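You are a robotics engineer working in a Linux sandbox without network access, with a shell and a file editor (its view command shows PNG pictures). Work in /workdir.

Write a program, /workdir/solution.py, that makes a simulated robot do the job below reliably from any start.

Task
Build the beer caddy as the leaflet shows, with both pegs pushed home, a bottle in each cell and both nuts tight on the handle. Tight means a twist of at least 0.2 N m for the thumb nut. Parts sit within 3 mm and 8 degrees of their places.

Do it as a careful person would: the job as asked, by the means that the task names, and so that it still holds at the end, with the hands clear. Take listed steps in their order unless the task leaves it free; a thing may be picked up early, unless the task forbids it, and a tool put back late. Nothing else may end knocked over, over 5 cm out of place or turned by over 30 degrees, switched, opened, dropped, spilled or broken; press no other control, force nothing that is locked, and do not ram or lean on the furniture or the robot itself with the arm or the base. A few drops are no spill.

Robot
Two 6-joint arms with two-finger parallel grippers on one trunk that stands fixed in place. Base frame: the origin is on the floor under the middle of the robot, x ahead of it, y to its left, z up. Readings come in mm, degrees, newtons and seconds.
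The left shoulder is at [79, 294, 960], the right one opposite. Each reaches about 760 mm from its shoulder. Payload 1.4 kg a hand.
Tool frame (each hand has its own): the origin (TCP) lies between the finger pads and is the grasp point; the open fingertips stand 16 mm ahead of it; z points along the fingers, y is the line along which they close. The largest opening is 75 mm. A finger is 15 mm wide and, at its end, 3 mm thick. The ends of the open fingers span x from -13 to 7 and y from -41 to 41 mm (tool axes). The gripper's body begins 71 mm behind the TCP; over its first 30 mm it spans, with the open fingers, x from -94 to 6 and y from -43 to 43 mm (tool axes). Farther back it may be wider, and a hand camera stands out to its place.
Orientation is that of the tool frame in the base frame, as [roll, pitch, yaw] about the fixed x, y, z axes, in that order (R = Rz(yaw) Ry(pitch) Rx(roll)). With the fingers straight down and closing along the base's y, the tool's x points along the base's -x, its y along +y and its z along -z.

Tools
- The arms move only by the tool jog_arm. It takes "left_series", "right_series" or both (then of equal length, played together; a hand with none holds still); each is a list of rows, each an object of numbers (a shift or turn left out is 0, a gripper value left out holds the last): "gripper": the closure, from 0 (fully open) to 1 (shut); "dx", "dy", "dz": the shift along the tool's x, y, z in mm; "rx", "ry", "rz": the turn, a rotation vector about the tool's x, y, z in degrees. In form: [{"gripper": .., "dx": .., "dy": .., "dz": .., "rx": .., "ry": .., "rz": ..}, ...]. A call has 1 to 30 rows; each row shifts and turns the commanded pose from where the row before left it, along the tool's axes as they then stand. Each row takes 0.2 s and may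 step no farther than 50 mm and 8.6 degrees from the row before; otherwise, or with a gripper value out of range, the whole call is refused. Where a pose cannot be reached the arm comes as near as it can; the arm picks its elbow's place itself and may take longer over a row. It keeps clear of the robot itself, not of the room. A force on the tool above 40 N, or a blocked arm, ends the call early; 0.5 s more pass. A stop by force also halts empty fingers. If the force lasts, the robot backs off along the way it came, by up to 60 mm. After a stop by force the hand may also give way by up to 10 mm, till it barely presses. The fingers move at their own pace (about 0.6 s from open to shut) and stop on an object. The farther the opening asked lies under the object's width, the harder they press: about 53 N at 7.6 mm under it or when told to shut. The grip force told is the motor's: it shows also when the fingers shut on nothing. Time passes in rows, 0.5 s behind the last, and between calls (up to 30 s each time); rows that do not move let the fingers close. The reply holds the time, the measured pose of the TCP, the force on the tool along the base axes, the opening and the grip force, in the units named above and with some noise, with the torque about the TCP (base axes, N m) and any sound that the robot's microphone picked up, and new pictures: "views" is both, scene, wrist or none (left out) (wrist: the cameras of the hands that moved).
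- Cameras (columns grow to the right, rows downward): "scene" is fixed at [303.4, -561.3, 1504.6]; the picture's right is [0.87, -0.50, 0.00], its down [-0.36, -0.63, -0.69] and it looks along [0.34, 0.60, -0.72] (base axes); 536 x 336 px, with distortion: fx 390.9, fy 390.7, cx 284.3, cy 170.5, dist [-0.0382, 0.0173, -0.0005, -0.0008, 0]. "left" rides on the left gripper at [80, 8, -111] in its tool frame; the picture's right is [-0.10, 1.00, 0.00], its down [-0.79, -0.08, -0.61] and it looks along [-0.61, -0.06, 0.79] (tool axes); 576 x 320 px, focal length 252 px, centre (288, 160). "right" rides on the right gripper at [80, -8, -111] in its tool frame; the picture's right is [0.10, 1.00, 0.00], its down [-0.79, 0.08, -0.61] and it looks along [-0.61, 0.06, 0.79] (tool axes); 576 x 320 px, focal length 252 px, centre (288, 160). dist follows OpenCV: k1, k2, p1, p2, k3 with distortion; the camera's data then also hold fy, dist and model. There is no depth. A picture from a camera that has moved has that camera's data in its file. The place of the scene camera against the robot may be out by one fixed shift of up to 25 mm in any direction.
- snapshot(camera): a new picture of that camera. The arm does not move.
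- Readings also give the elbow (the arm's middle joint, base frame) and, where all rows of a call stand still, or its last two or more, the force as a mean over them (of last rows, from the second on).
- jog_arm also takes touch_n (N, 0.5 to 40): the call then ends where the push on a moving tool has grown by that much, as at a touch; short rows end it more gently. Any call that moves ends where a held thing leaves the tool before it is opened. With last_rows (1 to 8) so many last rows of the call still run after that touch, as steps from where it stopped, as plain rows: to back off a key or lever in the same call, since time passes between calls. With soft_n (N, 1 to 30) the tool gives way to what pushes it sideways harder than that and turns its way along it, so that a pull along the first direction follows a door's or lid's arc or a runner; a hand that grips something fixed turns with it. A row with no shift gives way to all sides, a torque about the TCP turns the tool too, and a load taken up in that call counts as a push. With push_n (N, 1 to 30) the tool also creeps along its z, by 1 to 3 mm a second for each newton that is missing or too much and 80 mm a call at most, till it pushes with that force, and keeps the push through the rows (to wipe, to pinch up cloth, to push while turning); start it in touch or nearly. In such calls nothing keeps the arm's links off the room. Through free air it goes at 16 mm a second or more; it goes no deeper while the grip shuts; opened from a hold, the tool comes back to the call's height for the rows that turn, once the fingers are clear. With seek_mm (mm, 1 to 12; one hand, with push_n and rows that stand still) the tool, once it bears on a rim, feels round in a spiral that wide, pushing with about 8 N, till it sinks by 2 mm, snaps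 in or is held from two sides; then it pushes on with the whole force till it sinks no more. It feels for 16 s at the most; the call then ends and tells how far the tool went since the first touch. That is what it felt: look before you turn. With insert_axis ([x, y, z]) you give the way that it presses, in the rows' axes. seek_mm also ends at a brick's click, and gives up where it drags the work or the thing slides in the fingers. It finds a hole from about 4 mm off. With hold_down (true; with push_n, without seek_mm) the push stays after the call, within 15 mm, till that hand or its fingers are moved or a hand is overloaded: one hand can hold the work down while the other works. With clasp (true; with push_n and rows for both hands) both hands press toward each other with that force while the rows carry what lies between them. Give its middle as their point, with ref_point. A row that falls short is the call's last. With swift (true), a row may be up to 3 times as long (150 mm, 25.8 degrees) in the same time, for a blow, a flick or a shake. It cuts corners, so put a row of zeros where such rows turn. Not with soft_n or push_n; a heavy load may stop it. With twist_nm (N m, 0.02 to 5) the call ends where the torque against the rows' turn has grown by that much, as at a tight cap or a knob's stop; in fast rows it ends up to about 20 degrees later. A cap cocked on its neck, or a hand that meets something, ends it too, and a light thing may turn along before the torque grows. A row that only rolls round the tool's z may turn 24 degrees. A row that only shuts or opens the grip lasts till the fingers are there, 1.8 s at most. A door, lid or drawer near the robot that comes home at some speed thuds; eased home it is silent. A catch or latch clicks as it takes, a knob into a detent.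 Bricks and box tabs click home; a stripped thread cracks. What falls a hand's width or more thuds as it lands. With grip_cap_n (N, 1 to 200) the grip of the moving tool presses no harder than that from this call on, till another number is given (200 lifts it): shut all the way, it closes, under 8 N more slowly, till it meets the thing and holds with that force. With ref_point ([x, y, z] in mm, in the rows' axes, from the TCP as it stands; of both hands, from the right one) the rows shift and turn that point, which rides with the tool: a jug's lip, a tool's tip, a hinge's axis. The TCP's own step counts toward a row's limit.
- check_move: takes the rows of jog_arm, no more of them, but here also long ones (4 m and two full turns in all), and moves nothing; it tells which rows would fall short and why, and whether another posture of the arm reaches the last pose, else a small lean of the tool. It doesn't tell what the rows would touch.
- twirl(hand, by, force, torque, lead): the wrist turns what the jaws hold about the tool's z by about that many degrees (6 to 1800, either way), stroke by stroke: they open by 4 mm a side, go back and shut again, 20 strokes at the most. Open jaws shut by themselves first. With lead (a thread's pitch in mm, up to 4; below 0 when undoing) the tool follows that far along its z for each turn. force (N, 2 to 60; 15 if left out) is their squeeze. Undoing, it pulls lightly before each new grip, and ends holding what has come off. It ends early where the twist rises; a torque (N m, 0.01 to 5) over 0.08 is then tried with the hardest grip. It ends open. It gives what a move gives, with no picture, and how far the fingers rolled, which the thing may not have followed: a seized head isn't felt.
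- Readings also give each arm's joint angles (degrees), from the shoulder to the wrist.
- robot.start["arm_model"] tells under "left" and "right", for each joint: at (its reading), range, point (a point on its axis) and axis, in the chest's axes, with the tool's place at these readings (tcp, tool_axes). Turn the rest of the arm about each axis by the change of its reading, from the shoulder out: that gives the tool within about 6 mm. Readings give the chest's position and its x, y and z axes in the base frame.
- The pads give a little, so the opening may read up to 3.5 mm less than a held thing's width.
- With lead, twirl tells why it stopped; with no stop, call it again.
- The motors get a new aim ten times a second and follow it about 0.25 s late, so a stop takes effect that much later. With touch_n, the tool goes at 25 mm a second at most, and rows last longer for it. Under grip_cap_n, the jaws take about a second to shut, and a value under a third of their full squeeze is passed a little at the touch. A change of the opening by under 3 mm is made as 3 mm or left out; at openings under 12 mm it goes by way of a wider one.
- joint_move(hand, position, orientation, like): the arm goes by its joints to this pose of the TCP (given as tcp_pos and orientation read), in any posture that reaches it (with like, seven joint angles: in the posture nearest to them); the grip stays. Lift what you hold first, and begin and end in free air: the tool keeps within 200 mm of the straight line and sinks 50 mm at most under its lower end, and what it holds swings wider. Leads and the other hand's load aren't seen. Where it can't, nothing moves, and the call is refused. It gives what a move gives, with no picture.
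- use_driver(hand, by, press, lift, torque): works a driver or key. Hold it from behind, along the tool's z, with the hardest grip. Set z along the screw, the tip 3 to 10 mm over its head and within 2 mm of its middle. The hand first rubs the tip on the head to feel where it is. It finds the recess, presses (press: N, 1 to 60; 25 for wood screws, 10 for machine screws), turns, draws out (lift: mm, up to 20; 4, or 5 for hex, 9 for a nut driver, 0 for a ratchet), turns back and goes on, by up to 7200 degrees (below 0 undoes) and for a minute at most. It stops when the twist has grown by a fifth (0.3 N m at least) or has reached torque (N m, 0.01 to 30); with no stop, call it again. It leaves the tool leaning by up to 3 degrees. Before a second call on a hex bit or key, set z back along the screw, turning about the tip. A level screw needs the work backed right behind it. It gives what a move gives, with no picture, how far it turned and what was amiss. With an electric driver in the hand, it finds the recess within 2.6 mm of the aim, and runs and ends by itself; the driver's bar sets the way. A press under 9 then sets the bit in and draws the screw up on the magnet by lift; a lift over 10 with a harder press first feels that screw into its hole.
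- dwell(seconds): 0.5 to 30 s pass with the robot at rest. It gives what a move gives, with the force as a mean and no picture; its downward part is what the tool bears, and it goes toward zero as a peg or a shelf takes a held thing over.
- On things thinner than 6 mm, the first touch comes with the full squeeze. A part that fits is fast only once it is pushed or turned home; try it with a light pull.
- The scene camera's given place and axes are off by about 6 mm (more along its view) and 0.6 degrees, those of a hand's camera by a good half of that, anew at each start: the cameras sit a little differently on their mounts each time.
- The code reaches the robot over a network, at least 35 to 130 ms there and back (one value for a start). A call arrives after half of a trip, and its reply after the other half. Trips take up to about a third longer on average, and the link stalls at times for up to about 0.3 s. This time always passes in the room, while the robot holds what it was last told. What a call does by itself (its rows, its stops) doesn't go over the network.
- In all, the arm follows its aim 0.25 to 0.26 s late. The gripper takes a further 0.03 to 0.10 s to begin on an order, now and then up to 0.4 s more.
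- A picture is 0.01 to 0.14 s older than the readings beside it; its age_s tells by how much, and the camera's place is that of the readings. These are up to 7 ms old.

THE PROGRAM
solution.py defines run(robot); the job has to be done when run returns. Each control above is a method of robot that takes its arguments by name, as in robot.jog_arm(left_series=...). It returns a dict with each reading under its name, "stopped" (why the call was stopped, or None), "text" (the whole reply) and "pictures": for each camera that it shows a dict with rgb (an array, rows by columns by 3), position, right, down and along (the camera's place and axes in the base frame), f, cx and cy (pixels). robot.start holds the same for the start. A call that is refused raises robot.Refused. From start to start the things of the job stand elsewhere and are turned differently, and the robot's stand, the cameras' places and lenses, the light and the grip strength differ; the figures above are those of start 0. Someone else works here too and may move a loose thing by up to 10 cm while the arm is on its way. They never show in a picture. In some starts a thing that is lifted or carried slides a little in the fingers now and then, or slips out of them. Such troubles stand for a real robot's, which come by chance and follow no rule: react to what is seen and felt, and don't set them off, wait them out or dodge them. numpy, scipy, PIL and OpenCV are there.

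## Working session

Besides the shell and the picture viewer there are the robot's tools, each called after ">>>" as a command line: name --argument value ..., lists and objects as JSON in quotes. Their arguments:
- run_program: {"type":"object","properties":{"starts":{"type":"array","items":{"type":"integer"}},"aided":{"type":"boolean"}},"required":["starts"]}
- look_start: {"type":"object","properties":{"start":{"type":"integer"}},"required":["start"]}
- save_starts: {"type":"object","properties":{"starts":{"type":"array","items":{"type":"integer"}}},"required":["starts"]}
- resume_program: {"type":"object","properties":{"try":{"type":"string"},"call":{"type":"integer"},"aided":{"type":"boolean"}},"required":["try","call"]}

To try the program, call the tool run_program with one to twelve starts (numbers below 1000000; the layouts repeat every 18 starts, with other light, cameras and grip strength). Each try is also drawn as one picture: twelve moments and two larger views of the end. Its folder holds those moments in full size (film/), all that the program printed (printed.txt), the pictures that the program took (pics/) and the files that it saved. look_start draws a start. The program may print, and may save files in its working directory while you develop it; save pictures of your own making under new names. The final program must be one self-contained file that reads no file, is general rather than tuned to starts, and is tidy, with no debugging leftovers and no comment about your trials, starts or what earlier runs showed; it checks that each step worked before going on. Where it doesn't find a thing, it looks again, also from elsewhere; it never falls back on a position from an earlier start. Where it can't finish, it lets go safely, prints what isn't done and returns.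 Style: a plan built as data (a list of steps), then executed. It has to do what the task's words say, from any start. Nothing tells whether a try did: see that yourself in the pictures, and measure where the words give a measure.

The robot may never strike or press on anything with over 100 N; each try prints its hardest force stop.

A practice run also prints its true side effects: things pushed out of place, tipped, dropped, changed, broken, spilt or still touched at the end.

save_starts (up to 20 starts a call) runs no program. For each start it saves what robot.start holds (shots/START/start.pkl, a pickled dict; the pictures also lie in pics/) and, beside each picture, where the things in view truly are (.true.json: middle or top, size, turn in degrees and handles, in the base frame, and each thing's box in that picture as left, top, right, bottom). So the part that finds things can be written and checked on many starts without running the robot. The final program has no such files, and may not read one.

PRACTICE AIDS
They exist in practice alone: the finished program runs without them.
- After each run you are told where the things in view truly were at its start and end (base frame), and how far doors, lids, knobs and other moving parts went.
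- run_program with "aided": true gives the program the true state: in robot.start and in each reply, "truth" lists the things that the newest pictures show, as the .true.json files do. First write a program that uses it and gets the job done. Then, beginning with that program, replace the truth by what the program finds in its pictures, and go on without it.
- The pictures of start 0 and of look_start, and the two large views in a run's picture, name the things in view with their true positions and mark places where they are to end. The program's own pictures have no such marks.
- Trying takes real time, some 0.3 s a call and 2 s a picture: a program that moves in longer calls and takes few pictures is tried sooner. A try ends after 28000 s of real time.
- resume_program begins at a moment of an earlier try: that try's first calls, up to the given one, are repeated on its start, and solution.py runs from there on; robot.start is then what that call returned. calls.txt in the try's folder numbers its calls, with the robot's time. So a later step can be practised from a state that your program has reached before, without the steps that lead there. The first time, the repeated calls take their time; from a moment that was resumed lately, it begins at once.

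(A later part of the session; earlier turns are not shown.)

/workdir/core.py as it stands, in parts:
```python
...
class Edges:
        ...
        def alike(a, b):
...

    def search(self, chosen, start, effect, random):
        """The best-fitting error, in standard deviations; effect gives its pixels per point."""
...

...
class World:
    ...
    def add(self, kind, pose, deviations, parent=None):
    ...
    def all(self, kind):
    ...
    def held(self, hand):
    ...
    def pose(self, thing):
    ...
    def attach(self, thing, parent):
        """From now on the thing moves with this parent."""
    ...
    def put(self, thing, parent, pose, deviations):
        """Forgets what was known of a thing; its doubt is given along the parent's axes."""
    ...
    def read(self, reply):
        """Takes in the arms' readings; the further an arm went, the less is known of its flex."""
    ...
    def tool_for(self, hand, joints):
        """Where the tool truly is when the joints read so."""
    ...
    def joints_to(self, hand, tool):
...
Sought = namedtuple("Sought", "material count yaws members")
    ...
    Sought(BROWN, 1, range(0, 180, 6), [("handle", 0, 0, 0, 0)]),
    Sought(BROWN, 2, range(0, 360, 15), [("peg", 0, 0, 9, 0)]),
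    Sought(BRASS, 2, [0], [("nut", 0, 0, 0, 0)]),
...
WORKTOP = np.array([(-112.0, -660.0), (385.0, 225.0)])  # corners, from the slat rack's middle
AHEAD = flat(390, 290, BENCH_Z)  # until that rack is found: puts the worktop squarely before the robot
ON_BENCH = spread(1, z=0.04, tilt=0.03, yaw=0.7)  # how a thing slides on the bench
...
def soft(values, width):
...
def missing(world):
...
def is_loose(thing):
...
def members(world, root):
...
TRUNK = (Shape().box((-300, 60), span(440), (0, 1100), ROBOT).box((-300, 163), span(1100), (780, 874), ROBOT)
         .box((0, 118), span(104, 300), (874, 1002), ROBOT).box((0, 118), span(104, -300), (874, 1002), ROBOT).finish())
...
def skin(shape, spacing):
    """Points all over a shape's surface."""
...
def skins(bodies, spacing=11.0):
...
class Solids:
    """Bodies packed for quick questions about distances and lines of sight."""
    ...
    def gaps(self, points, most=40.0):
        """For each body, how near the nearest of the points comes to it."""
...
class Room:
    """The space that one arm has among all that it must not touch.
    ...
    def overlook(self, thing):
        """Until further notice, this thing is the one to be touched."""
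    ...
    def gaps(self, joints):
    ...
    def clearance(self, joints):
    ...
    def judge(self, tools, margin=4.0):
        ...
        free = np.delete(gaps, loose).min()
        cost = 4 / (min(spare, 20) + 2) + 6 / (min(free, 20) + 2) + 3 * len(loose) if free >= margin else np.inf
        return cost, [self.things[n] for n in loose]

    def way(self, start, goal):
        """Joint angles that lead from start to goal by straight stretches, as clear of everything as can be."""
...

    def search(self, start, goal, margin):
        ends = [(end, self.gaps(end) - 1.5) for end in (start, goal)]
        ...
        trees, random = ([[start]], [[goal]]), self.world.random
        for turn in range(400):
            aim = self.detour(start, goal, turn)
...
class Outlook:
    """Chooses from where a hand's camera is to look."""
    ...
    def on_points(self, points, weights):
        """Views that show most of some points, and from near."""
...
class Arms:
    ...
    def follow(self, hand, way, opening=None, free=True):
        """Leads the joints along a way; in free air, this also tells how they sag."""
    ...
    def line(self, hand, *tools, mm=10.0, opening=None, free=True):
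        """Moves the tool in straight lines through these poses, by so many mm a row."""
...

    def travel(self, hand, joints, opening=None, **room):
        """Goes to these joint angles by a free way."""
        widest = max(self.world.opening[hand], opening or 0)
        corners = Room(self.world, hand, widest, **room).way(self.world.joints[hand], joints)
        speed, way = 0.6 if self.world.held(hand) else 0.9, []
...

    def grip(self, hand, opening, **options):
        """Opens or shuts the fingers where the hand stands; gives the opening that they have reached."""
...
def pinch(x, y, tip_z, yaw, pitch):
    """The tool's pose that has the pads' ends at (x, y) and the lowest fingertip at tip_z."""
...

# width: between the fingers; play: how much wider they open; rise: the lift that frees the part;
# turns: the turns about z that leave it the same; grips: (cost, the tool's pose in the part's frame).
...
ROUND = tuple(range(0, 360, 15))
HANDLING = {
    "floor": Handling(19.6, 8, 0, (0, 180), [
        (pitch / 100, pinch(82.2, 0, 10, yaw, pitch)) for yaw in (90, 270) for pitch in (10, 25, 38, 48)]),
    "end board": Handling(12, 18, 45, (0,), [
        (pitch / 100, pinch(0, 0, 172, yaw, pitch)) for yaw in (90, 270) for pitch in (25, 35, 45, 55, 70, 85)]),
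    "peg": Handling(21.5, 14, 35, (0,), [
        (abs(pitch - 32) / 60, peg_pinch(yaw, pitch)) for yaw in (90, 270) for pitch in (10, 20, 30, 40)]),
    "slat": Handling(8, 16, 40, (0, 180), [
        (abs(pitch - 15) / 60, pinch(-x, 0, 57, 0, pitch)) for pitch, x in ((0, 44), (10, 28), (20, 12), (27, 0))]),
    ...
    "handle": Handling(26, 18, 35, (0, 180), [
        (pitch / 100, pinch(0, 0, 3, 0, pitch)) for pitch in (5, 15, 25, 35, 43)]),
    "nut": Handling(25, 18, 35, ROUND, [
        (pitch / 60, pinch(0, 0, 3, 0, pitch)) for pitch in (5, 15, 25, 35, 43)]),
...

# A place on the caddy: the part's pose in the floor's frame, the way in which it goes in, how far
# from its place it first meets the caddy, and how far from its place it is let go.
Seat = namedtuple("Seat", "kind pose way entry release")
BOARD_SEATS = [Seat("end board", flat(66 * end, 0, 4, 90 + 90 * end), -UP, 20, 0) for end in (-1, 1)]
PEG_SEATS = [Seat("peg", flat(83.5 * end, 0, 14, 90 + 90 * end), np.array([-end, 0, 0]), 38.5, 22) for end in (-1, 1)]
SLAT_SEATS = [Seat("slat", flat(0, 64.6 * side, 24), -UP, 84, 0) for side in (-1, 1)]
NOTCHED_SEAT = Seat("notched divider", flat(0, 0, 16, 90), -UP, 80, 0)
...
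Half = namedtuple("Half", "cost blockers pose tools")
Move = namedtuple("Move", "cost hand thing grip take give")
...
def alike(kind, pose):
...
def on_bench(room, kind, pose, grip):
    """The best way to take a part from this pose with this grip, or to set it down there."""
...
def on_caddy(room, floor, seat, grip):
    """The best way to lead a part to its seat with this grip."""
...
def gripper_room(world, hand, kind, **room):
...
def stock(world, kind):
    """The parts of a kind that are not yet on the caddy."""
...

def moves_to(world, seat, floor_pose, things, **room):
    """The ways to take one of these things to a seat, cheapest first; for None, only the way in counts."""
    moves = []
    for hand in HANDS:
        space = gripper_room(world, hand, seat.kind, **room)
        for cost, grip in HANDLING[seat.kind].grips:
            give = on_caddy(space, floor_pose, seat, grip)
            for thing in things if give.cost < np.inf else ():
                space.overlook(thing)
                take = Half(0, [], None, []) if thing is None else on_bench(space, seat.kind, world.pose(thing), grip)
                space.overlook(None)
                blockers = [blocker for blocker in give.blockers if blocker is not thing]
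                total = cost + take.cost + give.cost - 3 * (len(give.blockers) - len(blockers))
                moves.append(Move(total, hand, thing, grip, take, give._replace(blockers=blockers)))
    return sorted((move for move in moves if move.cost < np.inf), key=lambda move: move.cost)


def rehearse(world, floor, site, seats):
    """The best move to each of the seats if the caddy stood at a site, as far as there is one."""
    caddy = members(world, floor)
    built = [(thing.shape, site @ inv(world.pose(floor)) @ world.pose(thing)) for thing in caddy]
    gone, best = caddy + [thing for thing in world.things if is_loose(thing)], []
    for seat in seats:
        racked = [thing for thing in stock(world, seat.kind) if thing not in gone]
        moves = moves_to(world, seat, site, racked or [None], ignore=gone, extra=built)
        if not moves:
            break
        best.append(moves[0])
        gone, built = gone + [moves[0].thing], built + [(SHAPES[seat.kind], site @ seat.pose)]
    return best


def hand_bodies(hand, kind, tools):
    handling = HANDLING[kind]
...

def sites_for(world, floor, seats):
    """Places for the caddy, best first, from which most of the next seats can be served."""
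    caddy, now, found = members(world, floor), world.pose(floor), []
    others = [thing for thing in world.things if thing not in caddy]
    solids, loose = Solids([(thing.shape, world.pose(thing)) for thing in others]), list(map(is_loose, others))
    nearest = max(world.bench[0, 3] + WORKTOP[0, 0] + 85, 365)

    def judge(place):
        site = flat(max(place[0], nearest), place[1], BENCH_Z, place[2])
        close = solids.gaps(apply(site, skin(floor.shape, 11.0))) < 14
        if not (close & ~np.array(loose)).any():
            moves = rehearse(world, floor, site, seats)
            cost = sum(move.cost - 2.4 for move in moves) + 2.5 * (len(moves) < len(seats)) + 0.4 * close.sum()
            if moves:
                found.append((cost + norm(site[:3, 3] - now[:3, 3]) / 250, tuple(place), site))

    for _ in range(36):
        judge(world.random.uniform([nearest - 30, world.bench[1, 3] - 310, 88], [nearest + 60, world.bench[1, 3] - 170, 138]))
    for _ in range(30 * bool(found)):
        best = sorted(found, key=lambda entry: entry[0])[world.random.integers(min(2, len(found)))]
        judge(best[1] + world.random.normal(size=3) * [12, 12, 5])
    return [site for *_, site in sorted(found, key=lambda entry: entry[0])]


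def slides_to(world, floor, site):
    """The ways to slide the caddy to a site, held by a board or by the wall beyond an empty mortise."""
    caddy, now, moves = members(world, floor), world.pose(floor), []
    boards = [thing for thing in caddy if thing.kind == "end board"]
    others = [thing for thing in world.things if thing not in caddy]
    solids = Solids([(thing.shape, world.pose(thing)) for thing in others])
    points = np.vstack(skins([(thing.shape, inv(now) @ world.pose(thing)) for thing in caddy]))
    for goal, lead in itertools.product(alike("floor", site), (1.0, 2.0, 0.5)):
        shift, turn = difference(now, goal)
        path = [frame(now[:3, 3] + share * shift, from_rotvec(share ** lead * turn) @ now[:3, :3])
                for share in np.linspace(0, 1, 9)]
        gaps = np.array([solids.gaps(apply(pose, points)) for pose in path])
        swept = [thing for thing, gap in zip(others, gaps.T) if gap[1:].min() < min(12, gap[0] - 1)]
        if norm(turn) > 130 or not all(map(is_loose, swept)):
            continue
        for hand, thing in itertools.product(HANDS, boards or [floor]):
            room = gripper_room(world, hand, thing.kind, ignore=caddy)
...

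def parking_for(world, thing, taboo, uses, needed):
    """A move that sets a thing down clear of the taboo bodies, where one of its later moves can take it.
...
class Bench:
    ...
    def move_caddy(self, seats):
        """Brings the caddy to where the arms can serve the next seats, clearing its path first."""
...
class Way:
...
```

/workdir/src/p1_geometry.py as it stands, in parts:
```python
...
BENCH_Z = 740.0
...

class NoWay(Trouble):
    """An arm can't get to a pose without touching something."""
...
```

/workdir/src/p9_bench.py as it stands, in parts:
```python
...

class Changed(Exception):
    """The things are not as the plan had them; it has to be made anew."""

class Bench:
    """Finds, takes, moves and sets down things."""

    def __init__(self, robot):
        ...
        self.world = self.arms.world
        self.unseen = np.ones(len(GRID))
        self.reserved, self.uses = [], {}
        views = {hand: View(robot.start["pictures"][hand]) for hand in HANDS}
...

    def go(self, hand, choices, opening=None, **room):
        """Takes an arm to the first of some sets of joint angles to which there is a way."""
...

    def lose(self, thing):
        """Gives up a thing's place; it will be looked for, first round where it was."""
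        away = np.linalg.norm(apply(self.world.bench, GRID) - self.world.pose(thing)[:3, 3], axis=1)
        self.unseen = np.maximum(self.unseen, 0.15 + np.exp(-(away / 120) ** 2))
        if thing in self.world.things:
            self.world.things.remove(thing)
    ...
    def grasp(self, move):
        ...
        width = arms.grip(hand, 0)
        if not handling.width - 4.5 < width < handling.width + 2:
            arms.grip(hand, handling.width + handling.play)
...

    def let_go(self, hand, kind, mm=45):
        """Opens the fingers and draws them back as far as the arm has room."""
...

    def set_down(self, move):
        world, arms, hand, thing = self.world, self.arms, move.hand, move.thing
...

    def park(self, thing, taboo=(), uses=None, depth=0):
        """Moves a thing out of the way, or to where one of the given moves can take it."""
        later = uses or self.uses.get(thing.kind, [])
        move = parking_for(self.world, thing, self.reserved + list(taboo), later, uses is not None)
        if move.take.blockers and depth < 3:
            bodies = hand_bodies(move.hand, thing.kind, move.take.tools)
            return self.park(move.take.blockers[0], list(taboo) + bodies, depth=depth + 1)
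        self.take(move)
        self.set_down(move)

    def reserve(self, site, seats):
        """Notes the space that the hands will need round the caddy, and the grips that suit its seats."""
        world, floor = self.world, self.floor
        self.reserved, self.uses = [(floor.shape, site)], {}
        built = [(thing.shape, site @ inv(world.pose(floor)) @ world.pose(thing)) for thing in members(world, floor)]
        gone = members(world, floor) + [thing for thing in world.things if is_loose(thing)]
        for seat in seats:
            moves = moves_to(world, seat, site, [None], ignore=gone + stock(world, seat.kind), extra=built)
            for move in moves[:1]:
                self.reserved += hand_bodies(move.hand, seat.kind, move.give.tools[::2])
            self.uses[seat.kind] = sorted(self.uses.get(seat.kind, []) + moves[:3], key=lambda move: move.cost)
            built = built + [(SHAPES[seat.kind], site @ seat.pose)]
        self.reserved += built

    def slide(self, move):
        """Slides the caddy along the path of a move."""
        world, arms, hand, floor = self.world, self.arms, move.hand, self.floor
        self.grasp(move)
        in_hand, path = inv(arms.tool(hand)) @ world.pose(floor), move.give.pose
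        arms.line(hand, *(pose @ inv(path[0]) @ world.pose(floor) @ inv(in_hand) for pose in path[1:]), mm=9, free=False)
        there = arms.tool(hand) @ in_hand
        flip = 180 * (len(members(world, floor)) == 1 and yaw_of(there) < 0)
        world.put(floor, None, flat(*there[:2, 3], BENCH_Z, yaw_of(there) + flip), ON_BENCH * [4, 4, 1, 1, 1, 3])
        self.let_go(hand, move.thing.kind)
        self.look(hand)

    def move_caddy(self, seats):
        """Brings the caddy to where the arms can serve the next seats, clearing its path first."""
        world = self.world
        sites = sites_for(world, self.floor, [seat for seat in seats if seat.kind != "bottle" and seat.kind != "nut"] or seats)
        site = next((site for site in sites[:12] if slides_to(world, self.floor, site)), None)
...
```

```bash
cd /workdir && mkdir -p mk && cat > m4.py <<'E'
from mock import *
import traceback
def dump(o,f):
    class P(pickle.Pickler):
        def persistent_id(s,x):
            if isinstance(x,Shape): return ('S',[k for k,v in SHAPES.items() if v is x][0])
            if isinstance(x,type) and getattr(core,x.__name__,None) is x and x.__module__=='core': return ('C',x.__name__)
    with open(f,'wb') as h: P(h).dump(o)
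if __name__=='__main__':
  for s in eval(sys.argv[1]):
    b=make(s,Builder); t=time.time(); out=''
    try:
        b.move_caddy(SEATS); b.ev.append('@%.0f,%.0f,%.0f'%(*b.world.pose(b.floor)[:2,3],yaw_of(b.world.pose(b.floor))))
        for i in range(int(sys.argv[2])): b.add(SEATS[i],SEATS[i:]); b.ev.append('[%d]'%i)
    except (Trouble,Changed) as e:
        tb=e.__traceback__; fr=[]; loc={}
        while tb: fr.append(tb.tb_frame.f_code.co_name); loc.update({k:v for k,v in tb.tb_frame.f_locals.items() if k in('start','goal','hand','opening','tools')}); tb=tb.tb_next
        out='FAIL %s %s'%(e,'>'.join(fr[1:])); dump((b.world,loc,b.reserved),f'mk/{s}.pkl')
    print(s,'%.0fs cpu, %.0fs sim'%(time.time()-t,b.rows*.2),*b.ev,out,flush=True)
E
cat > m5.py <<'E'
from mock import *
for s in eval(sys.argv[1]):
    w,L,res=load(f'mk/{s}.pkl'); h=L['hand']
    if 'goal' not in L: continue
    R=Room(w,h,L.get('opening')); names=[t.kind for t in R.things]+['arm%d'%i for i in range(7)]+['border','bench','trunk']
    print(s,h,'held',getattr(w.held(h),'kind',None),'other',w.joints[other(h)].round())
    for k in('start','goal'):
        g=R.gaps(L[k]); print('  ',k,L[k].round(),w.tool_for(h,L[k])[:3,3].round(),[(names[i],round(g[i])) for i in np.argsort(g)[:4]])
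E
export OMP_NUM_THREADS=1; (timeout 560 python m4.py "[0,2,4,12]" 15 > v/o1.txt 2>&1 &  timeout 560 python m4.py "[1,7,10]" 15 > v/o2.txt 2>&1; wait); cat v/o1.txt v/o2.txt | sed -E 's/.*(\[[0-9]+\].*FAIL)/\1/' ; python m5.py "[0,2,4,12,1,7,10]"
```

```text
[2] l:peg FAIL the right arm has no free way add>choose>park>take>grasp>grasp>reach>rest>travel>way
[3] l:slat FAIL the right arm has no free way add>take>grasp>grasp>reach>rest>travel>way
[6] l:forked FAIL the left arm has no free way add>fit>reach>travel>way
12 41s cpu, 110s sim l:bottle l:peg l:nut l:floor @423,96,125 l:end FAIL the right arm has no free way add>fit>watch>go
[6] l:forked FAIL the left arm has no free way add>fit>reach>travel>way
[2] r:peg l:bottle r:peg FAIL the right arm has no free way add>fit>reach>travel>way
[3] l:slat FAIL the right arm has no free way add>take>grasp>grasp>reach>rest>travel>way
0 right held None other [ 27.  51.  35.  56.  85. -77.]
   start [ 35.  35. 101.  14.  91.   2.] [445. -37. 811.] [('arm1', 2), ('arm2', 5), ('end board', 8), ('floor', 30)]
   goal [ -7. -18. 103.  80.  81. -31.] [ 265. -320. 1050.] [('arm5', 40), ('arm6', 40), ('trunk', 40), ('arm4', 40)]
2 right held None other [  4.  -7. 107.  47.  61. -89.]
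   start [ 62.  45.  87.  25. 109.  37.] [319. 121. 793.] [('end board', 8), ('trunk', 8), ('floor', 13), ('peg', 14)]
   goal [ -7. -18. 103.  80.  81. -31.] [ 265. -320. 1050.] [('arm5', 40), ('arm6', 40), ('trunk', 40), ('arm4', 40)]
4 left held forked divider other [ -7. -18. 103.  80.  81. -31.]
   start [ -3.  24. 106.  50.  90.  87.] [414. 276. 851.] [('end board', 28), ('slat rack', 30), ('arm5', 40), ('arm4', 40)]
   goal [ 33.  36.  72.  72.  90. -53.] [414. 111. 915.] [('end board', 5), ('end board', 6), ('notched divider', 20), ('slat', 30)]
1 left held forked divider other [ -7. -18. 103.  80.  81. -31.]
   start [-3. 45. 71. 64. 90. 87.] [514. 276. 851.] [('slat rack', 30), ('trunk', 40), ('arm5', 40), ('arm4', 40)]
   goal [ 27.  35.  74.  71.  90. -52.] [427. 151. 915.] [('end board', 5), ('end board', 6), ('notched divider', 20), ('slat', 30)]
7 right held peg other [ -7. -18. 103.  80.  81. -31.]
   start [ 47.  24. 117.  38. 110.  87.] [296. -68. 803.] [('trunk', 15), ('divider stand', 30), ('nut', 37), ('arm5', 40)]
   goal [65. 75. 32. 55. 99. 26.] [301. 209. 773.] [('arm1', 7), ('bench', 14), ('arm0', 17), ('floor', 20)]
10 right held None other [  5.  39.  86.  54.  95. -65.]
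   start [ 67.  50.  79.  14. 108.  23.] [308. 202. 804.] [('end board', 8), ('arm4', 11), ('trunk', 12), ('floor', 25)]
   goal [ -7. -18. 103.  80.  81. -31.] [ 265. -320. 1050.] [('arm5', 40), ('arm6', 40), ('trunk', 40), ('arm4', 40)]
```

```bash
cd /workdir && cat > f4.py <<'E'
from tr import *
for s in range(18):
    tr=truth(s); B=[T for n,T in tr if n=='slat rack'][0]; o='%2d rack %.0f,%.0f '%(s,*B[:2,3])
    for k in('floor','handle','peg','nut','bottle'):
        o+=' | '+k[0]
        for n,T in tr:
            if n==k:
                r,h=min((norm(T[:2,3]-arm_base(h)[:2]),h) for h in HANDS); d=T[:2,3]-arm_base(h)[:2]
                o+=' %s%.0f'%(h[0],r)+('/%.0f'%abs(wrap(yaw_of(T)-np.degrees(np.arctan2(d[1],d[0])),180)) if k in('floor','handle','peg') else '')
    print(o)
E
python f4.py
```

```text
 0 rack 412,320  | f l523/73 | h l431/57 | p r483/88 r381/41 | n r636 r341 | b r574 l637 r718 r556
 1 rack 462,320  | f l625/55 | h l482/65 | p r497/44 l483/53 | n l399 l391 | b r659 r570 r394 r548
 2 rack 412,220  | f l557/34 | h r388/29 | p r420/63 r357/79 | n r483 l414 | b r597 r576 r505 r490
 3 rack 362,270  | f l502/54 | h l354/49 | p r385/51 r395/66 | n r296 r257 | b r564 r520 r493 r450
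 4 rack 362,320  | f l430/73 | h r226/70 | p l364/74 r336/45 | n r407 r457 | b l591 r607 r458 r505
 5 rack 312,270  | f l512/38 | h l388/23 | p r329/63 r271/88 | n l416 l312 | b r527 r497 r430 r391
 6 rack 462,220  | f r595/64 | h l496/44 | p r496/63 r432/78 | n r435 r432 | b r660 r714 r567 r361
 7 rack 312,370  | f l453/74 | h l446/20 | p l322/54 r315/77 | n l396 r443 | b l267 r221 r517 r523
 8 rack 362,220  | f l508/56 | h r282/77 | p r383/71 r313/75 | n r598 r285 | b r538 r517 r426 r430
 9 rack 462,270  | f r662/41 | h l494/70 | p r498/88 r482/57 | n l428 r360 | b r569 r719 r407 r603
10 rack 312,370  | f l428/87 | h l255/46 | p r405/48 r335/58 | n r287 r257 | b r584 r527 r441 l317
11 rack 412,270  | f r606/45 | h l426/16 | p r370/58 r363/56 | n r317 l484 | b r570 r736 l417 r526
12 rack 362,370  | f l531/74 | h l256/89 | p l475/43 r367/26 | n l393 l407 | b l368 r515 r338 r540
13 rack 362,220  | f l568/39 | h l377/31 | p r344/58 r386/87 | n r298 r439 | b r558 r659 r462 r430
14 rack 362,270  | f l532/84 | h l390/39 | p r428/60 r360/61 | n r487 r442 | b r545 r271 r366 r628
15 rack 362,220  | f r535/59 | h l381/29 | p r358/75 r312/84 | n r388 r329 | b l572 r523 r437 r369
16 rack 362,370  | f l511/17 | h l365/71 | p r483/48 r416/86 | n l337 r380 | b r621 r528 r538 r687
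17 rack 362,320  | f l472/18 | h l360/50 | p r406/54 r362/53 | n r398 r261 | b r607 r552 r476 r422
```

```bash
cd /workdir && cat > g8.py <<'E'
from mock import *
s=int(sys.argv[1]); idx=eval(sys.argv[2])
b=make(s,Builder); w=b.world; floor=b.floor; B=w.bench[:2,3]; nearest=max(B[0]-112+85,365)
print('layout',s,B,'nearest',nearest)
def best(site,i,hand):
    seat=SEATS[i]; built=[(SHAPES['floor'],site)]+[(SHAPES[x.kind],site@x.pose) for x in SEATS[:i]]
    gone=[floor]+[t for t in w.things if is_loose(t)]
    for x in SEATS[:i+1]:
        r=[t for t in stock(w,x.kind) if t not in gone]; gone+=r[:1]
    R=gripper_room(w,hand,seat.kind,ignore=gone,extra=built); top=-9
    for c,g in HANDLING[seat.kind].grips:
        for pose in alike(seat.kind,seat.pose)[::2 if len(HANDLING[seat.kind].turns)>2 else 1]:
            tools=[site@shifted(pose,-mm*seat.way)@g for mm in(seat.entry+20,(seat.entry+seat.release)/2,seat.release)]; tools+=[backed(tools[-1],25)]
            J=[w.joints_to(hand,t) for t in tools]; sp=min(map(joint_room,J))
            if sp*2>max(top,0): top=max(top,min(2*sp,min(R.clearance(j) for j in J)))
    return top
for i,hand in idx:
    print(SEATS[i].kind,i,hand,' rows: dy from rack; groups: x=near,+30,+60; cols yaw 70..145')
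    for dy in(-180,-210,-240,-270,-300):
        print(dy,' | '.join(' '.join('%2s'%(int(v) if v>=0 else '.') for yaw in(70,85,100,115,130,145) for v in[best(flat(nearest+dx,B[1]+dy,740,yaw),i,hand)]) for dx in(0,30,60)))
E
export OMP_NUM_THREADS=1; for s in 6 10 2; do python g8.py $s "[(2,'right'),(3,'left')]"; done
```

```text
layout 6 [462. 220.] nearest 435.0
peg 2 right  rows: dy from rack; groups: x=near,+30,+60; cols yaw 70..145
-180  .  3  7  7  7  7 |  .  3  7  7  7  7 |  .  3  7  7  7  7
-210  .  4  7  7  7  7 |  .  4  7  7  7  7 |  .  4  7  7  7  7
-240  0  4  7  7  7  7 |  1  5  7  7  7  7 |  3  5  7  7  7  7
-270  3  5  7  7  7  7 |  3  5  7  7  7  7 |  3  6  7  7  7  7
-300  3  7  7  7  6  4 |  3  7  7  7  6  4 |  3  7  7  7  5  7
peg 3 left  rows: dy from rack; groups: x=near,+30,+60; cols yaw 70..145
-180  .  .  .  .  7  7 |  .  .  .  .  7  7 |  3  .  .  .  2  7
-210  .  .  .  0  7  6 |  .  .  .  .  7  7 |  7  .  .  .  7  7
-240  2  .  .  3  7  5 |  1  .  .  0  7  7 |  7  .  .  .  7  7
-270  7  5  0  5  7  6 |  7  5  0  3  7  5 |  7  6  2  0  7  7
-300  7  4  .  7  7  4 |  7  4  0  5  7  6 |  7  5  0  3  7  5
layout 10 [312. 370.] nearest 365
peg 2 right  rows: dy from rack; groups: x=near,+30,+60; cols yaw 70..145
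-180  2  .  3  6  7  7 |  .  .  3  4  7  7 |  7  .  .  5  7  7
-210  .  .  3  7  7  7 |  .  .  3  7  7  7 |  7  .  4  5  7  7
-240  .  .  3  7  7  7 |  .  .  4  7  7  7 |  6  0  4  7  7  7
-270  .  .  4  7  7  7 |  .  0  4  7  7  7 |  5  2  5  7  7  7
-300  .  1  4  7  7  7 |  .  3  5  7  7  7 |  2  3  5  7  7  7
peg 3 left  rows: dy from rack; groups: x=near,+30,+60; cols yaw 70..145
-180  7  .  .  .  .  . |  .  7  .  .  .  . |  .  .  7  .  .  7
-210  7  .  .  .  .  . |  6  7  .  .  .  . |  6  0  7  .  .  7
-240  7  .  .  .  .  . |  7  7  .  0  .  . |  7  7  7  3  3  7
-270  7  7  5  0  .  . |  7  7  5  0  .  4 |  7  7  5  1  6  7
-300  7  7  4  .  .  5 |  7  7  4  .  .  4 |  7  7  4  .  7  7
layout 2 [412. 220.] nearest 385.0
peg 2 right  rows: dy from rack; groups: x=near,+30,+60; cols yaw 70..145
-180  .  3  6  7  7  7 |  1  3  6  7  7  7 |  .  3  7  7  7  7
-210  .  3  7  7  7  7 |  .  3  7  7  7  7 |  .  4  7  7  7  7
-240  .  4  7  7  7  7 |  .  4  7  7  7  7 |  0  4  7  7  7  7
-270  1  4  7  7  7  7 |  2  5  7  7  7  7 |  3  5  7  7  7  7
-300  3  6  7  7  6  4 |  3  6  7  7  6  4 |  3  7  7  7  6  7
peg 3 left  rows: dy from rack; groups: x=near,+30,+60; cols yaw 70..145
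-180  .  .  .  .  .  . |  .  .  .  .  .  5 |  3  .  .  .  2  7
-210  .  .  .  .  .  . |  .  .  .  1  .  5 |  7  .  .  .  7  7
-240  2  .  .  .  .  . |  1  .  .  5  3  6 |  7  .  .  2  7  5
-270  7  4  .  .  .  . |  7  4  0  6  4  4 |  7  5  0  4  7  6
-300  7  3  .  .  3  0 |  7  4  .  7  7  6 |  7  4  .  6  7  6
```

```bash
cd /workdir && export OMP_NUM_THREADS=1; sed -i 's/for dy in(-180,-210,-240,-270,-300)/for dy in(-200,-245,-290,-335)/; s/for yaw in(70,85,100,115,130,145)/for yaw in(100,115,130,145)/; s/for dx in(0,30,60)/for dx in(0,40)/' g8.py; python - <<'E'
s=open('/workdir/g8.py').read()
i=s.index('for i,hand in idx:')
s=s[:i]+'''print('     '+'   '.join('%-25s'%(SEATS[i].kind+' '+h) for i,h in idx))
for dy in(-200,-245,-290,-335):
    print(dy,' # '.join(' | '.join(' '.join('%2s'%(int(v) if v>=0 else '.') for yaw in(100,115,130,145) for v in[best(flat(nearest+dx,B[1]+dy,740,yaw),i,hand)]) for dx in(0,40)) for i,hand in idx))
'''
open('/workdir/g8.py','w').write(s)
E
for s in 6 1 10 15; do python g8.py $s "[(0,'left'),(4,'left'),(5,'left'),(6,'right'),(6,'left'),(7,'left'),(12,'left')]"; done
```

```text
layout 6 [462. 220.] nearest 435.0
     end board left              slat left                   slat left                   notched divider right       notched divider left        forked divider left         handle left              
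-200 40 37  .  . | 40 32  .  . #  3  3  6  6 |  .  2  3  6 #  3  4  7  4 |  2  4  4  4 # 14 14 14 14 | 14 14 14 14 # 13 10 14  6 |  9 13  8  . #  8  8  8  8 |  4  4  4  4 # 20 20 20 20 | 20 20 20 20
-245 39  6  .  . | 40  9  .  . #  .  3  3  6 |  .  .  2  3 #  4  4  4  4 |  3  4  2  2 # 14 14 14 14 | 14 14 14 14 # 10 13  .  . |  6  8  .  . #  4  4  4  4 |  3  3  3  3 # 20 20 20 20 | 20 20 20 20
-290 32  .  .  . | 30  .  .  . #  .  .  2  3 |  .  .  .  2 #  4  2  2  . |  2  2  .  . # 14 14 14 14 | 14 14 14 14 #  6  .  .  . |  .  .  .  . #  3  3  3  3 |  .  .  .  . # 20 20 20 20 |  9 20 20 20
-335 19  .  .  . | 26  .  .  . #  .  .  .  2 |  .  .  .  . #  2  .  .  . |  .  .  .  . # 14 14 14 14 | 14 14 14 14 #  .  .  .  . |  .  .  .  . #  .  .  .  . |  .  .  .  . # 16 20 20 20 |  .  3 13 12
layout 1 [462. 320.] nearest 435.0
     end board left              slat left                   slat left                   notched divider right       notched divider left        forked divider left         handle left              
-200 40 40 39  . | 40 40 36  . #  6  6  8  8 |  2  3  6  6 #  4  4  8  8 |  4  3  5  8 #  8 14 14 14 |  .  4 13 11 # 14 14 14 14 | 14 14 14 14 #  8  8  8  8 |  8  8  8  8 # 20 20 20 20 | 20 20 20 20
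-245 40 40  7  . | 40 40  9  . #  5  6  6  8 |  .  3  6  6 #  4  4  8  8 |  4  4  8  4 # 10 14 14 14 | 11 14 14 14 # 14 14 14 14 | 14 12 14  7 #  8  8  8  8 |  8  8  8  8 # 20 20 20 20 | 20 20 20 20
-290 40 37  .  . | 40 38  .  . #  3  6  6  6 |  .  2  3  6 #  3  4  8  4 |  3  4  4  4 # 14 14 14 14 | 14 14 14 14 # 13 12 14  9 | 14 11 14  . #  8  8  8  8 |  4  4  4  4 # 20 20 20 20 | 20 20 20 20
-335 37 15  .  . | 40 10  .  . #  2  3  6  6 |  .  .  2  3 #  4  4  4  4 |  3  4  2  2 # 14 14 14 14 | 14 14 14 14 # 12 12  0  . |  7 11  .  . #  4  4  4  4 |  3  3  3  3 # 20 20 20 20 | 20 20 20 20
layout 10 [312. 370.] nearest 365
     end board left              slat left                   slat left                   notched divider right       notched divider left        forked divider left         handle left              
-200 40 40 40 19 | 40 40 40 15 #  8  8  8  8 |  8  8  8  8 #  4  4  8  8 |  4  3  4  8 #  1 11 14 14 |  .  4 14 14 # 14 14 14 14 | 14 14 14 14 #  8  8  8  8 |  8  8  8  8 # 20 20 20 20 | 20 20 20 20
-245 40 40 32  6 | 40 40 39  . #  8  8  8  8 |  8  8  8  8 #  4  4  8  8 |  4  4  8  8 #  8 14 14 14 |  7 14 14 14 # 14 14 14 14 | 14 14 14 14 #  8  8  8  8 |  8  8  8  8 # 20 20 20 20 | 20 20 20 20
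-290 40 40 12  . | 40 40 13  . #  8  8  8  8 |  6  8  8  8 #  3  4  8  8 |  3  4  8  8 # 14 14 14 14 |  8 14 14 14 # 14 14 14 14 | 14 14 14 14 #  8  8  8  8 |  8  8  8  8 # 20 20 20 20 | 20 20 20 20
-335 40 39  .  . | 40 37  .  . #  8  8  8  8 |  6  6  8  8 #  4  8  8  8 |  3  4  8  8 # 14 14 14 14 | 14 14 14 14 # 15 14 14 14 | 14 14 14 12 #  8  8  8  8 |  8  8  8  8 # 20 20 20 20 | 20 20 20 20
layout 15 [362. 220.] nearest 365
     end board left              slat left                   slat left                   notched divider right       notched divider left        forked divider left         handle left              
-200 40 32  .  . | 40 36  .  . #  8  8  8  8 |  6  6  6  8 #  4  8  8  8 |  3  7  8  8 # 14 14 15 14 | 14 14 14 14 # 14 14 14 14 | 14 14 14 13 #  8  8  8  8 |  8  8  8  8 # 20 20 20 20 | 20 20 20 20
-245 32  .  .  . | 38  9  .  . #  6  6  8  8 |  3  6  6  6 #  4  8  8  4 |  4  8  4  4 # 14 14 14 14 | 14 14 14 14 # 14 14 13 14 | 12 14  5  7 #  8  8  8  8 |  8  8  8  8 # 20 20 20 20 | 20 20 20 20
-290 18  .  .  . | 34  .  .  . #  3  6  6  6 |  .  3  3  6 #  4  4  4  4 |  4  4  4  2 # 14 14 15 14 | 14 14 14 14 # 12 14  . 14 |  9  9  .  . #  7  7  7  7 |  4  4  4  4 # 20 20 20 20 | 20 20 20 20
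-335  8  .  .  . | 14  .  .  . #  2  3  3  6 |  .  .  2  3 #  4  4  2  . |  2  2  .  . # 15 14 14 14 | 14 15 14 14 #  9  .  .  0 |  .  .  .  . #  4  4  4  4 |  3  3  3  3 # 20 20 20 20 | 20 20 20 20
```

```bash
cd /workdir && cat > ed.py <<'E'
def sub(f,a,b,n=1):
    f='/workdir/'+(f if '/' in f else [x for x in __import__('glob').glob('src/%s*'%f)][0]); s=open(f).read(); assert a in s,(f,a); open(f,'w').write(s.replace(a,b,n))
def span(f,a,b,new):
    """replace from the start of a up to (not including) b"""
    f='/workdir/'+(f if '/' in f else [x for x in __import__('glob').glob('src/%s*'%f)][0]); s=open(f).read(); i=s.index(a); j=s.index(b,i+1) if b else len(s); open(f,'w').write(s[:i]+new+s[j:])
E
python - <<'E'
from ed import *
sub('p1','''class NoWay(Trouble):''','''class Changed(Trouble):
    """The things are not as the plan had them."""


class NoWay(Trouble):''')
span('p9','class Changed(Exception)','class Bench','')
span('p6','    def way(self, start, goal):','    def search(','''    def way_out(self, joints, enough=24.0):
        """Joint angles along the straight line that best leads the hand out of a tight place."""
        tool, now = self.world.tool_for(self.hand, joints), self.gaps(joints)
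        best, back = (min(now.min(), enough), []), -tool[:3, 2]
        for direction in unit(np.vstack([back, UP, back + UP, back + UP + lift(ring(1.5, 8), 2, 0)])):
            way = []
            while len(way) < 15 and best[0] < enough - len(way) / 5:
                way = way + [self.world.joints_to(self.hand, shifted(tool, 10 * (len(way) + 1) * direction))]
                gaps = self.gaps(way[-1])
                if joint_room(way[-1]) < min(joint_room(joints), 0) or (gaps < np.minimum(now, 7) - 1.5).any():
                    break
                best = max(best, (min(gaps.min(), enough) - len(way) / 5, way), key=lambda entry: entry[0])
        return best[1]

    def way(self, start, goal):
        """Joint angles that lead from start to goal by straight stretches, as clear of everything as can be."""
        out, back = [start] + self.way_out(start, 18), [goal] + self.way_out(goal, 18)
        way = self.search(start, goal, 22.0, 0)
        for margin in (22.0, 10.0):
            middle = None if way else self.search(out[-1], back[-1], margin, 400)
            way = out[:-1] + middle + back[-2::-1] if middle else way
        if not way:
            raise NoWay(f"the {self.hand} arm has no free way")
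        return way

''')
sub('p6','def search(self, start, goal, margin):','def search(self, start, goal, margin, turns):')
sub('p6','for turn in range(400):','for turn in range(turns):')
sub('p6','''        cost = 4 / (min(spare, 20) + 2) + 6 / (min(free, 20) + 2) + 3 * len(loose) if free >= margin else np.inf''',
'''        cost = 4 / (min(spare, 20) + 1) + 6 / min(free, 20) + 3 * len(loose) if free >= margin else np.inf''')

span('p8','# width: between the fingers','HANDLING = {','''def peg_push(dip, swing, roll):
    """The foremost spot of the shut fingertips on the end of the peg's head."""
    turn = rot("x", swing) @ pointing(0, 90 - dip) @ rot("z", roll)
    ahead = SHUT_TIP @ turn[0]
    return frame((-30, 0, 0) - turn @ SHUT_TIP[ahead > ahead.max() - 0.8].mean(0), turn)


# width: between the fingers; play: how much wider they open; rise: the lift that frees the part;
# turns: the turns about z that leave it the same; grips: (cost, the tool's pose in the part's frame);
# spares: more grips, which serve only to move it about on the bench.
Handling = namedtuple("Handling", "width play rise turns grips spares", defaults=[[]])
ROUND = tuple(range(0, 360, 15))
SHUT_TIP = np.vstack([FINGER_TIP[:4], FINGER_TIP[:4] * [1, -1, 1]])
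''')
sub('p8','''for yaw in (90, 270) for pitch in (10, 20, 30, 40)]),
''','''for yaw in (90, 270) for pitch in (10, 20, 30, 40)], [
        (0.3 + pitch / 100, pinch(-19.25, 0, -6, yaw, pitch)) for yaw in (0, 180) for pitch in (10, 28, 43)]),
    "push": Handling(0, 0, 0, (0,), [
        (dip / 40 + abs(swing) / 150, peg_push(dip, swing, roll))
        for dip in (40, 55, 68) for swing in (-40, -20, 0, 20, 40) for roll in range(-135, 136, 45)]),
''')
sub('p8','''for pitch in (5, 15, 25, 35, 43)]),
    "nut"''','''for pitch in (5, 15, 25, 35, 43)], [
        (0.6 + pitch / 100, pinch(x, 0, 3, 0, pitch)) for x in (-50, 50) for pitch in (10, 28, 43)]),
    "nut"''')
span('p8','# A place on the caddy','BOARD_SEATS','''# A place on the caddy: the part's pose in the floor's frame, the way in which it goes in, how far
# from its place it first meets the caddy, how far from its place it is let go, and the hands for it.
Seat = namedtuple("Seat", "kind pose way entry release hands", defaults=[HANDS])
''')
span('p8','PEG_SEATS =','SLAT_SEATS','''PEG_SEAT = Seat("peg", flat(-83.5, 0, 14), np.array([1, 0, 0]), 38.5, 22, ["right"])
PUSHES = [Seat("push", flat(83.5 * end, 0, 14, 90 + 90 * end), np.array([-end, 0, 0]), 14, 0, [hand])
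          for end, hand in zip((1, -1), HANDS)]
''')
span('p8','def moves_to','def hand_bodies','''def moves_to(world, seat, floor_pose, things, **room):
    """The ways to take one of these things to a seat, cheapest first; for None, only the way in counts."""
    moves = []
    for hand in seat.hands:
        space = gripper_room(world, hand, seat.kind, **room)
        for cost, grip in HANDLING[seat.kind].grips:
            give = on_caddy(space, floor_pose, seat, grip)
            for thing in things if give.cost < np.inf else ():
                space.overlook(thing)
                take = Half(0, [], None, []) if thing is None else on_bench(space, seat.kind, world.pose(thing), grip)
                space.overlook(None)
                blockers = [blocker for blocker in give.blockers if blocker is not thing]
                total = cost + take.cost + give.cost - 3 * (len(give.blockers) - len(blockers))
                moves.append(Move(total, hand, thing, grip, take, give._replace(blockers=blockers)))
    return sorted((move for move in moves if move.cost < np.inf), key=lambda move: move.cost)


def rehearse(world, floor, site, seats):
    """Seat by seat, the moves that there would be if the caddy stood at a site with nothing loose about."""
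    caddy = members(world, floor)
    built = [(thing.shape, site @ inv(world.pose(floor)) @ world.pose(thing)) for thing in caddy if thing.kind != "peg"]
    gone = caddy + [thing for thing in world.things if is_loose(thing)]
    for seat in seats:
        racked = [thing for thing in stock(world, seat.kind) if thing not in gone]
        moves = moves_to(world, seat, site, racked or [None], ignore=gone, extra=built)
        yield moves
        gone = gone + [move.thing for move in moves[:1]]
        if seat.way[2]:
            built = built + [(SHAPES[seat.kind], site @ seat.pose)]


''')
span('p8','def sites_for','def parking_for','''def sites_for(world, floor, seats):
    """Places for the caddy, best first, from which most of the next seats can be served."""
    caddy, now, found = members(world, floor), world.pose(floor), []
    others = [thing for thing in world.things if thing not in caddy]
    solids, loose = Solids([(thing.shape, world.pose(thing)) for thing in others]), list(map(is_loose, others))
    nearest, rack = max(world.bench[0, 3] + WORKTOP[0, 0] + 85, 350), world.bench[1, 3]

    def judge(place):
        site = flat(max(place[0], nearest), min(place[1], rack - 212), BENCH_Z, place[2])
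        close = solids.gaps(apply(site, skin(floor.shape, 11.0))) < 14
        if not (close & ~np.array(loose)).any():
            costs = [moves[0].cost for moves in itertools.takewhile(len, rehearse(world, floor, site, seats))]
            cost = sum(costs) + 4 * (len(seats) - len(costs)) + 3 * (len(costs) < len(seats)) + 0.3 * close.sum()
            if costs:
                found.append((cost + norm(site[:3, 3] - now[:3, 3]) / 300, (*site[:2, 3], place[2]), site))

    for turn in range(150):
        if turn < 24 or len(found) < 4:
            width = 1 + turn / 40
            judge([nearest + 15, rack - 240, 122] + width * world.random.uniform(-1, 1, 3) * [40, 50, 20])
    for _ in range(24 * bool(found)):
        best = sorted(found, key=lambda entry: entry[0])[world.random.integers(min(2, len(found)))]
        judge(best[1] + world.random.normal(size=3) * [12, 12, 5])
    return [site for *_, site in sorted(found, key=lambda entry: entry[0])]


def slides_to(world, floor, site):
    """The ways to slide the caddy to a site, held by a board or by the wall beyond an empty mortise."""
    caddy, now, moves = members(world, floor), world.pose(floor), []
    boards = [thing for thing in caddy if thing.kind == "end board"]
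    others = [thing for thing in world.things if thing not in caddy]
    solids = Solids([(thing.shape, world.pose(thing)) for thing in others])
    points = np.vstack(skins([(thing.shape, inv(now) @ world.pose(thing)) for thing in caddy]))
    shift, turn = site[:3, 3] - now[:3, 3], wrap(yaw_of(site) - yaw_of(now))
    turns = [turn + more for more in ((-360, 0, 360) if boards else (-180, 0, 180))
             if abs(turn + more) < (230 if boards else 130)]
    for turn, lead in itertools.product(turns, (1.0, 2.0, 0.5)):
        path = [frame(now[:3, 3] + share ** (1 / lead) * shift, rot("z", share * turn) @ now[:3, :3])
                for share in np.linspace(0, 1, 13)]
        gaps = np.array([solids.gaps(apply(pose, points)) for pose in path])
        swept = [thing for thing, gap in zip(others, gaps.T) if gap[1:].min() < min(12, gap[0] - 1)]
        if not all(map(is_loose, swept)):
            continue
        for hand, thing in itertools.product(HANDS, boards or [floor]):
            room = gripper_room(world, hand, thing.kind, ignore=caddy)
            alone = gripper_room(world, hand, thing.kind, ignore=others + [thing])
            for (cost, grip), held in itertools.product(HANDLING[thing.kind].grips, alike(thing.kind, world.pose(thing))):
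                tools = [pose @ inv(now) @ held @ grip for pose in path]
                tools = [backed(tools[0])] + tools + [backed(tools[-1])]
                reach, blockers = room.judge(tools)
                rolls = [world.joints_to(hand, tool)[5] for tool in tools]
                if reach < np.inf and alone.judge(tools[:2])[0] < np.inf and np.abs(np.diff(rolls)).max() < 60:
                    blockers = blockers + [blocker for blocker in swept if blocker not in blockers]
                    cost += reach + 3 * len(swept) + abs(turn) / 200 + 0.1 * (lead != 1)
                    moves.append(Move(cost, hand, thing, grip, Half(0, blockers, held, tools), Half(0, [], path, tools)))
    return sorted(moves, key=lambda move: move.cost)


''')
span('p8','def parking_for',None,'''def takes_of(room, thing, pose):
    """The first halves of all moves by which a hand can take a thing from a pose on the bench."""
    handling = HANDLING[thing.kind]
    return [Move(cost + take.cost, room.hand, thing, grip, take, None) for cost, grip in handling.grips + handling.spares
            for take in [on_bench(room, thing.kind, pose, grip)] if take.cost < np.inf]


def parking_for(world, thing, taboo, uses, needed):
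    """A move that sets a thing down clear of the taboo bodies, where one of its later moves can take it.

    uses are those moves; needed tells that the thing is moved for their sake alone, if only
    to where their hand can fetch it. Of a thing that is in a hand, only the second half counts."""
    kind, pose, random = thing.kind, world.pose(thing), world.random
    rooms = {hand: gripper_room(world, hand, kind, ignore=[thing]) for hand in HANDS}
    takes = [Move(0, hand, thing, inv(thing.pose), None, None) for hand in HANDS if world.held(hand) is thing]
    takes = takes or [move for hand in HANDS for move in takes_of(rooms[hand], thing, pose)]
    takes.sort(key=lambda move: move.cost)
    strangers = [hand for hand in HANDS if any(use.hand == hand for use in uses) and all(move.hand != hand for move in takes)]
    things, taboo = Solids(rooms["left"].bodies[:-1]), Solids(list(taboo) + [(TRUNK, frame())])
    points, (low, high) = skin(thing.shape, 11.0), WORKTOP + [(25, 0), (0, 0)]
    best, tried = Move(np.inf, *[None] * 5), 0
    for turn in range(4000 * bool(takes)):
        spot = world.bench @ flat(*random.uniform(low, high), -points[:, 2].min(), random.uniform(0, 360))
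        placed = apply(spot, points)
        if (apply(inv(world.bench), placed)[:, 0].min() < low[0] or things.gaps(placed).min() < 32 - turn / 250
                or taboo.gaps(placed).min() < 14):
            continue
        gives = [move._replace(cost=move.cost + give.cost + norm(spot[:3, 3] - pose[:3, 3]) / 1000, give=give)
                 for move in takes[:8] if move.cost + 0.9 < best.cost
                 for give in [on_bench(rooms[move.hand], kind, spot, move.grip)] if not give.blockers]
        move = min(gives, key=lambda move: move.cost, default=best)
        if move.cost + 0.45 < best.cost:
            later = [use.cost - uses[0].cost + on_bench(rooms[use.hand], kind, spot, use.grip).cost for use in uses[:6]]
            later += [3.5 + relay.cost for hand in strangers for relay in takes_of(rooms[hand], thing, spot)]
            best = min(best, move._replace(cost=move.cost + min(later + [np.inf if needed else 5.0])),
                       key=lambda move: move.cost)
        tried += 1
        if tried > 80 and best.cost < np.inf or tried > 600:
            break
    return best if best.cost < np.inf else None
''')
sub('p5','''    Sought(BROWN, 2, range(0, 360, 15), [("peg", 0, 0, 9, 0)]),''','''    Sought(BROWN, 2, range(0, 360, 15), [("peg", 0, 0, 9, 0)]),''')

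span('p9','    def go(self','    def lose','''    def view_from(self, hand, choices, watched=()):
        """Looks from the first of some sets of joint angles to which there is a way."""
        for joints in choices[:16:5]:
            try:
                self.arms.travel(hand, joints)
            except NoWay:
                continue
            return self.look(hand, watched)
        return {}

    def rest(self, hand):
        pose = frame((265, 320 * side_of(hand), 1050), pointing(-25 * side_of(hand), 18))
        joints = self.world.joints_to(hand, pose)
        if norm(joints - self.world.joints[hand]) > 8 and not self.world.held(hand):
            self.arms.travel(hand, joints)
            self.look(hand)

    def make_room(self, hand):
        """Takes the other arm out of the way; if this one hems it in, this one goes first."""
        try:
            self.rest(other(hand))
        except NoWay:
            self.arms.withdraw(hand)
            self.rest(hand)
            self.rest(other(hand))

    def reach(self, hand, tools, opening=None):
        """Takes the tool to the first of some poses, with the other arm clear of them all."""
        world = self.world
        joints = [world.joints_to(hand, tool) for tool in tools]
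        space = Room(world, hand, opening)
        passed = [*np.linspace(world.joints[hand], joints[0], 8), *joints]
        if min(space.gaps(angles)[space.other_arm].min() for angles in passed) < 30:
            self.make_room(hand)
        try:
            self.arms.travel(hand, joints[0], opening)
        except NoWay:
            self.make_room(hand)
            self.arms.travel(hand, joints[0], opening)

    def find(self, kind):
        """Looks about, first where it has seen least, while parts are missing; longest for the needed kind."""
        world = self.world
        while missing(world):
            lacking = world.bench is None or not world.all("floor") or (kind in SHAPES and not stock(world, kind))
            if self.vain_looks >= (30 if lacking else 10):
                if lacking:
                    raise Trouble("not found: " + ", ".join(sought.members[-1][0] for sought in missing(world)))
                return
            points, known = apply(AHEAD if world.bench is None else world.bench, GRID), len(world.things)
            free = [hand for hand in HANDS if not world.held(hand)]
            weights = {hand: self.unseen * soft(side_of(hand) * points[:, 1] + 60, 50) for hand in free}
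            hand = max(free, key=lambda hand: weights[hand].sum() * world.random.uniform(0.6, 1))
            self.unseen **= 0.75
            self.view_from(hand, Outlook(world, hand).on_points(points, weights[hand] ** 2))
            self.vain_looks = (self.vain_looks + 1) * (len(world.things) <= known)

''')
sub('p9','''        self.unseen = np.ones(len(GRID))
''','''        self.unseen, self.vain_looks = np.ones(len(GRID)), 0
''')
sub('p9','''        self.unseen = np.maximum(self.unseen, 0.15 + np.exp(-(away / 120) ** 2))
''','''        self.unseen, self.vain_looks = np.maximum(self.unseen, 0.15 + np.exp(-(away / 120) ** 2)), 0
''')
sub('p9','handling.width - 4.5 <','handling.width - 5 <')
span('p9','    def let_go','    def set_down','''    def let_go(self, hand, kind):
        self.arms.grip(hand, HANDLING[kind].width + HANDLING[kind].play)
        self.arms.withdraw(hand)

''')
sub('p7','''    def grip(self''','''    def withdraw(self, hand):
        """Draws the hand straight out from among the things."""
        way = Room(self.world, hand).way_out(self.world.joints[hand])
        if way:
            self.follow(hand, way, free=False)

    def grip(self''')
sub('p7','''    def travel(self, hand, joints, opening=None, **room):''','''    def travel(self, hand, joints, opening=None):''')
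sub('p7','widest, **room).way','widest).way')
span('p9','    def park(self',None,'''    def park(self, thing, taboo=(), uses=None, depth=0):
        """Moves a thing out of the way, or to where one of the given moves can take it."""
        later, needed = uses or self.uses.get(thing.kind, []), uses is not None
        move = (parking_for(self.world, thing, self.reserved + list(taboo), later, needed)
                or parking_for(self.world, thing, taboo, later, needed))
        if move is None:
            raise NoWay(f"there is no place to which the {thing.kind} can be moved")
        if move.take and move.take.blockers and depth < 3:
            bodies = hand_bodies(move.hand, thing.kind, move.take.tools)
            return self.park(move.take.blockers[0], list(taboo) + bodies, depth=depth + 1)
        if move.take:
            self.take(move)
        self.set_down(move)

    def reserve(self, site, seats):
        """Notes the space that the caddy and the hands will need, and the grips that suit its seats."""
        self.reserved, self.uses = [(TURNING_SPACE, site)], {}
        for seat, moves in zip(seats, rehearse(self.world, self.floor, site, seats)):
            for move in moves[:1]:
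                self.reserved += hand_bodies(move.hand, seat.kind, move.give.tools[::2] + move.take.tools[:2])
            self.uses[seat.kind] = sorted(self.uses.get(seat.kind, []) + moves[:4], key=lambda move: move.cost)

    def rename_ends(self):
        """Turns the floor's frame end for end; nothing moves."""
        world, floor = self.world, self.floor
        parts = members(world, floor)[1:]
        for part in parts:
            world.attach(part, None)
        floor.pose = floor.pose @ flat(0, 0, 0, 180)
        for part in parts:
            world.attach(part, floor)

    def slide(self, move):
        """Slides the caddy along the path of a move."""
        world, arms, hand, floor = self.world, self.arms, move.hand, self.floor
        self.grasp(move)
        in_hand, path = inv(arms.tool(hand)) @ world.pose(floor), move.give.pose
        try:
            arms.line(hand, *(pose @ inv(path[0]) @ world.pose(floor) @ inv(in_hand) for pose in path[1:]), mm=9, free=False)
        finally:
            there = arms.tool(hand) @ in_hand
            flip = 180 * (move.thing is floor and yaw_of(there) < 0)
            world.put(floor, None, flat(*there[:2, 3], BENCH_Z, yaw_of(there) + flip), ON_BENCH * [4, 4, 1, 1, 1, 3])
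            self.let_go(hand, move.thing.kind)
        self.look(hand)

    def move_caddy(self, seats, later=()):
        """Brings the caddy to where the arms can serve the next seats, clearing its path first."""
        world = self.world
        self.find("floor")
        sites = sites_for(world, self.floor, seats)
        site = next((site for site in sites[:16] if slides_to(world, self.floor, site)), None)
        if site is None:
            raise NoWay("there is no place for the caddy that the arms can reach")
        self.reserve(site, list(seats) + list(later))
        for _ in range(10):
            self.find("floor")
            moves = slides_to(world, self.floor, site)
            if not moves:
                break
            if not moves[0].take.blockers:
                return self.slide(moves[0])
            taboo = hand_bodies(moves[0].hand, moves[0].thing.kind, moves[0].take.tools[::2])
            self.park(moves[0].take.blockers[0], taboo + [(self.floor.shape, pose) for pose in moves[0].give.pose])
        raise Changed("the caddy's path is not free")
''')
sub('p9','''

class Bench''','''TURNING_SPACE = Shape().prism(ring(135, 16), 2, 0, 100, PALE, edges=False).finish()


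class Bench''')
s=open('src/p9_bench.py').read().replace('2, 12)\nTURNING','2, 12)\nTURNING').replace('2, 12)\n\nTURNING','2, 12)\nTURNING'); open('src/p9_bench.py','w').write(s)
E
sed -n 1,14p src/p9_bench.py | cut -c1-100
```

```text
# ---------------------------------------------------------------- work on the bench

GRIPPED = np.array([1.2, 0.25, 1.2, 0.4, 1.2, 0.4])  # doubt about a part in the fingers, along the 
GRID = lift(np.mgrid[WORKTOP[0, 0] + 15:WORKTOP[1, 0]:24, WORKTOP[0, 1]:WORKTOP[1, 1]:24].reshape(2,
TURNING_SPACE = Shape().prism(ring(135, 16), 2, 0, 100, PALE, edges=False).finish()


class Bench:
    """Finds, takes, moves and sets down things."""

    def __init__(self, robot):
        self.arms = Arms(robot)
```

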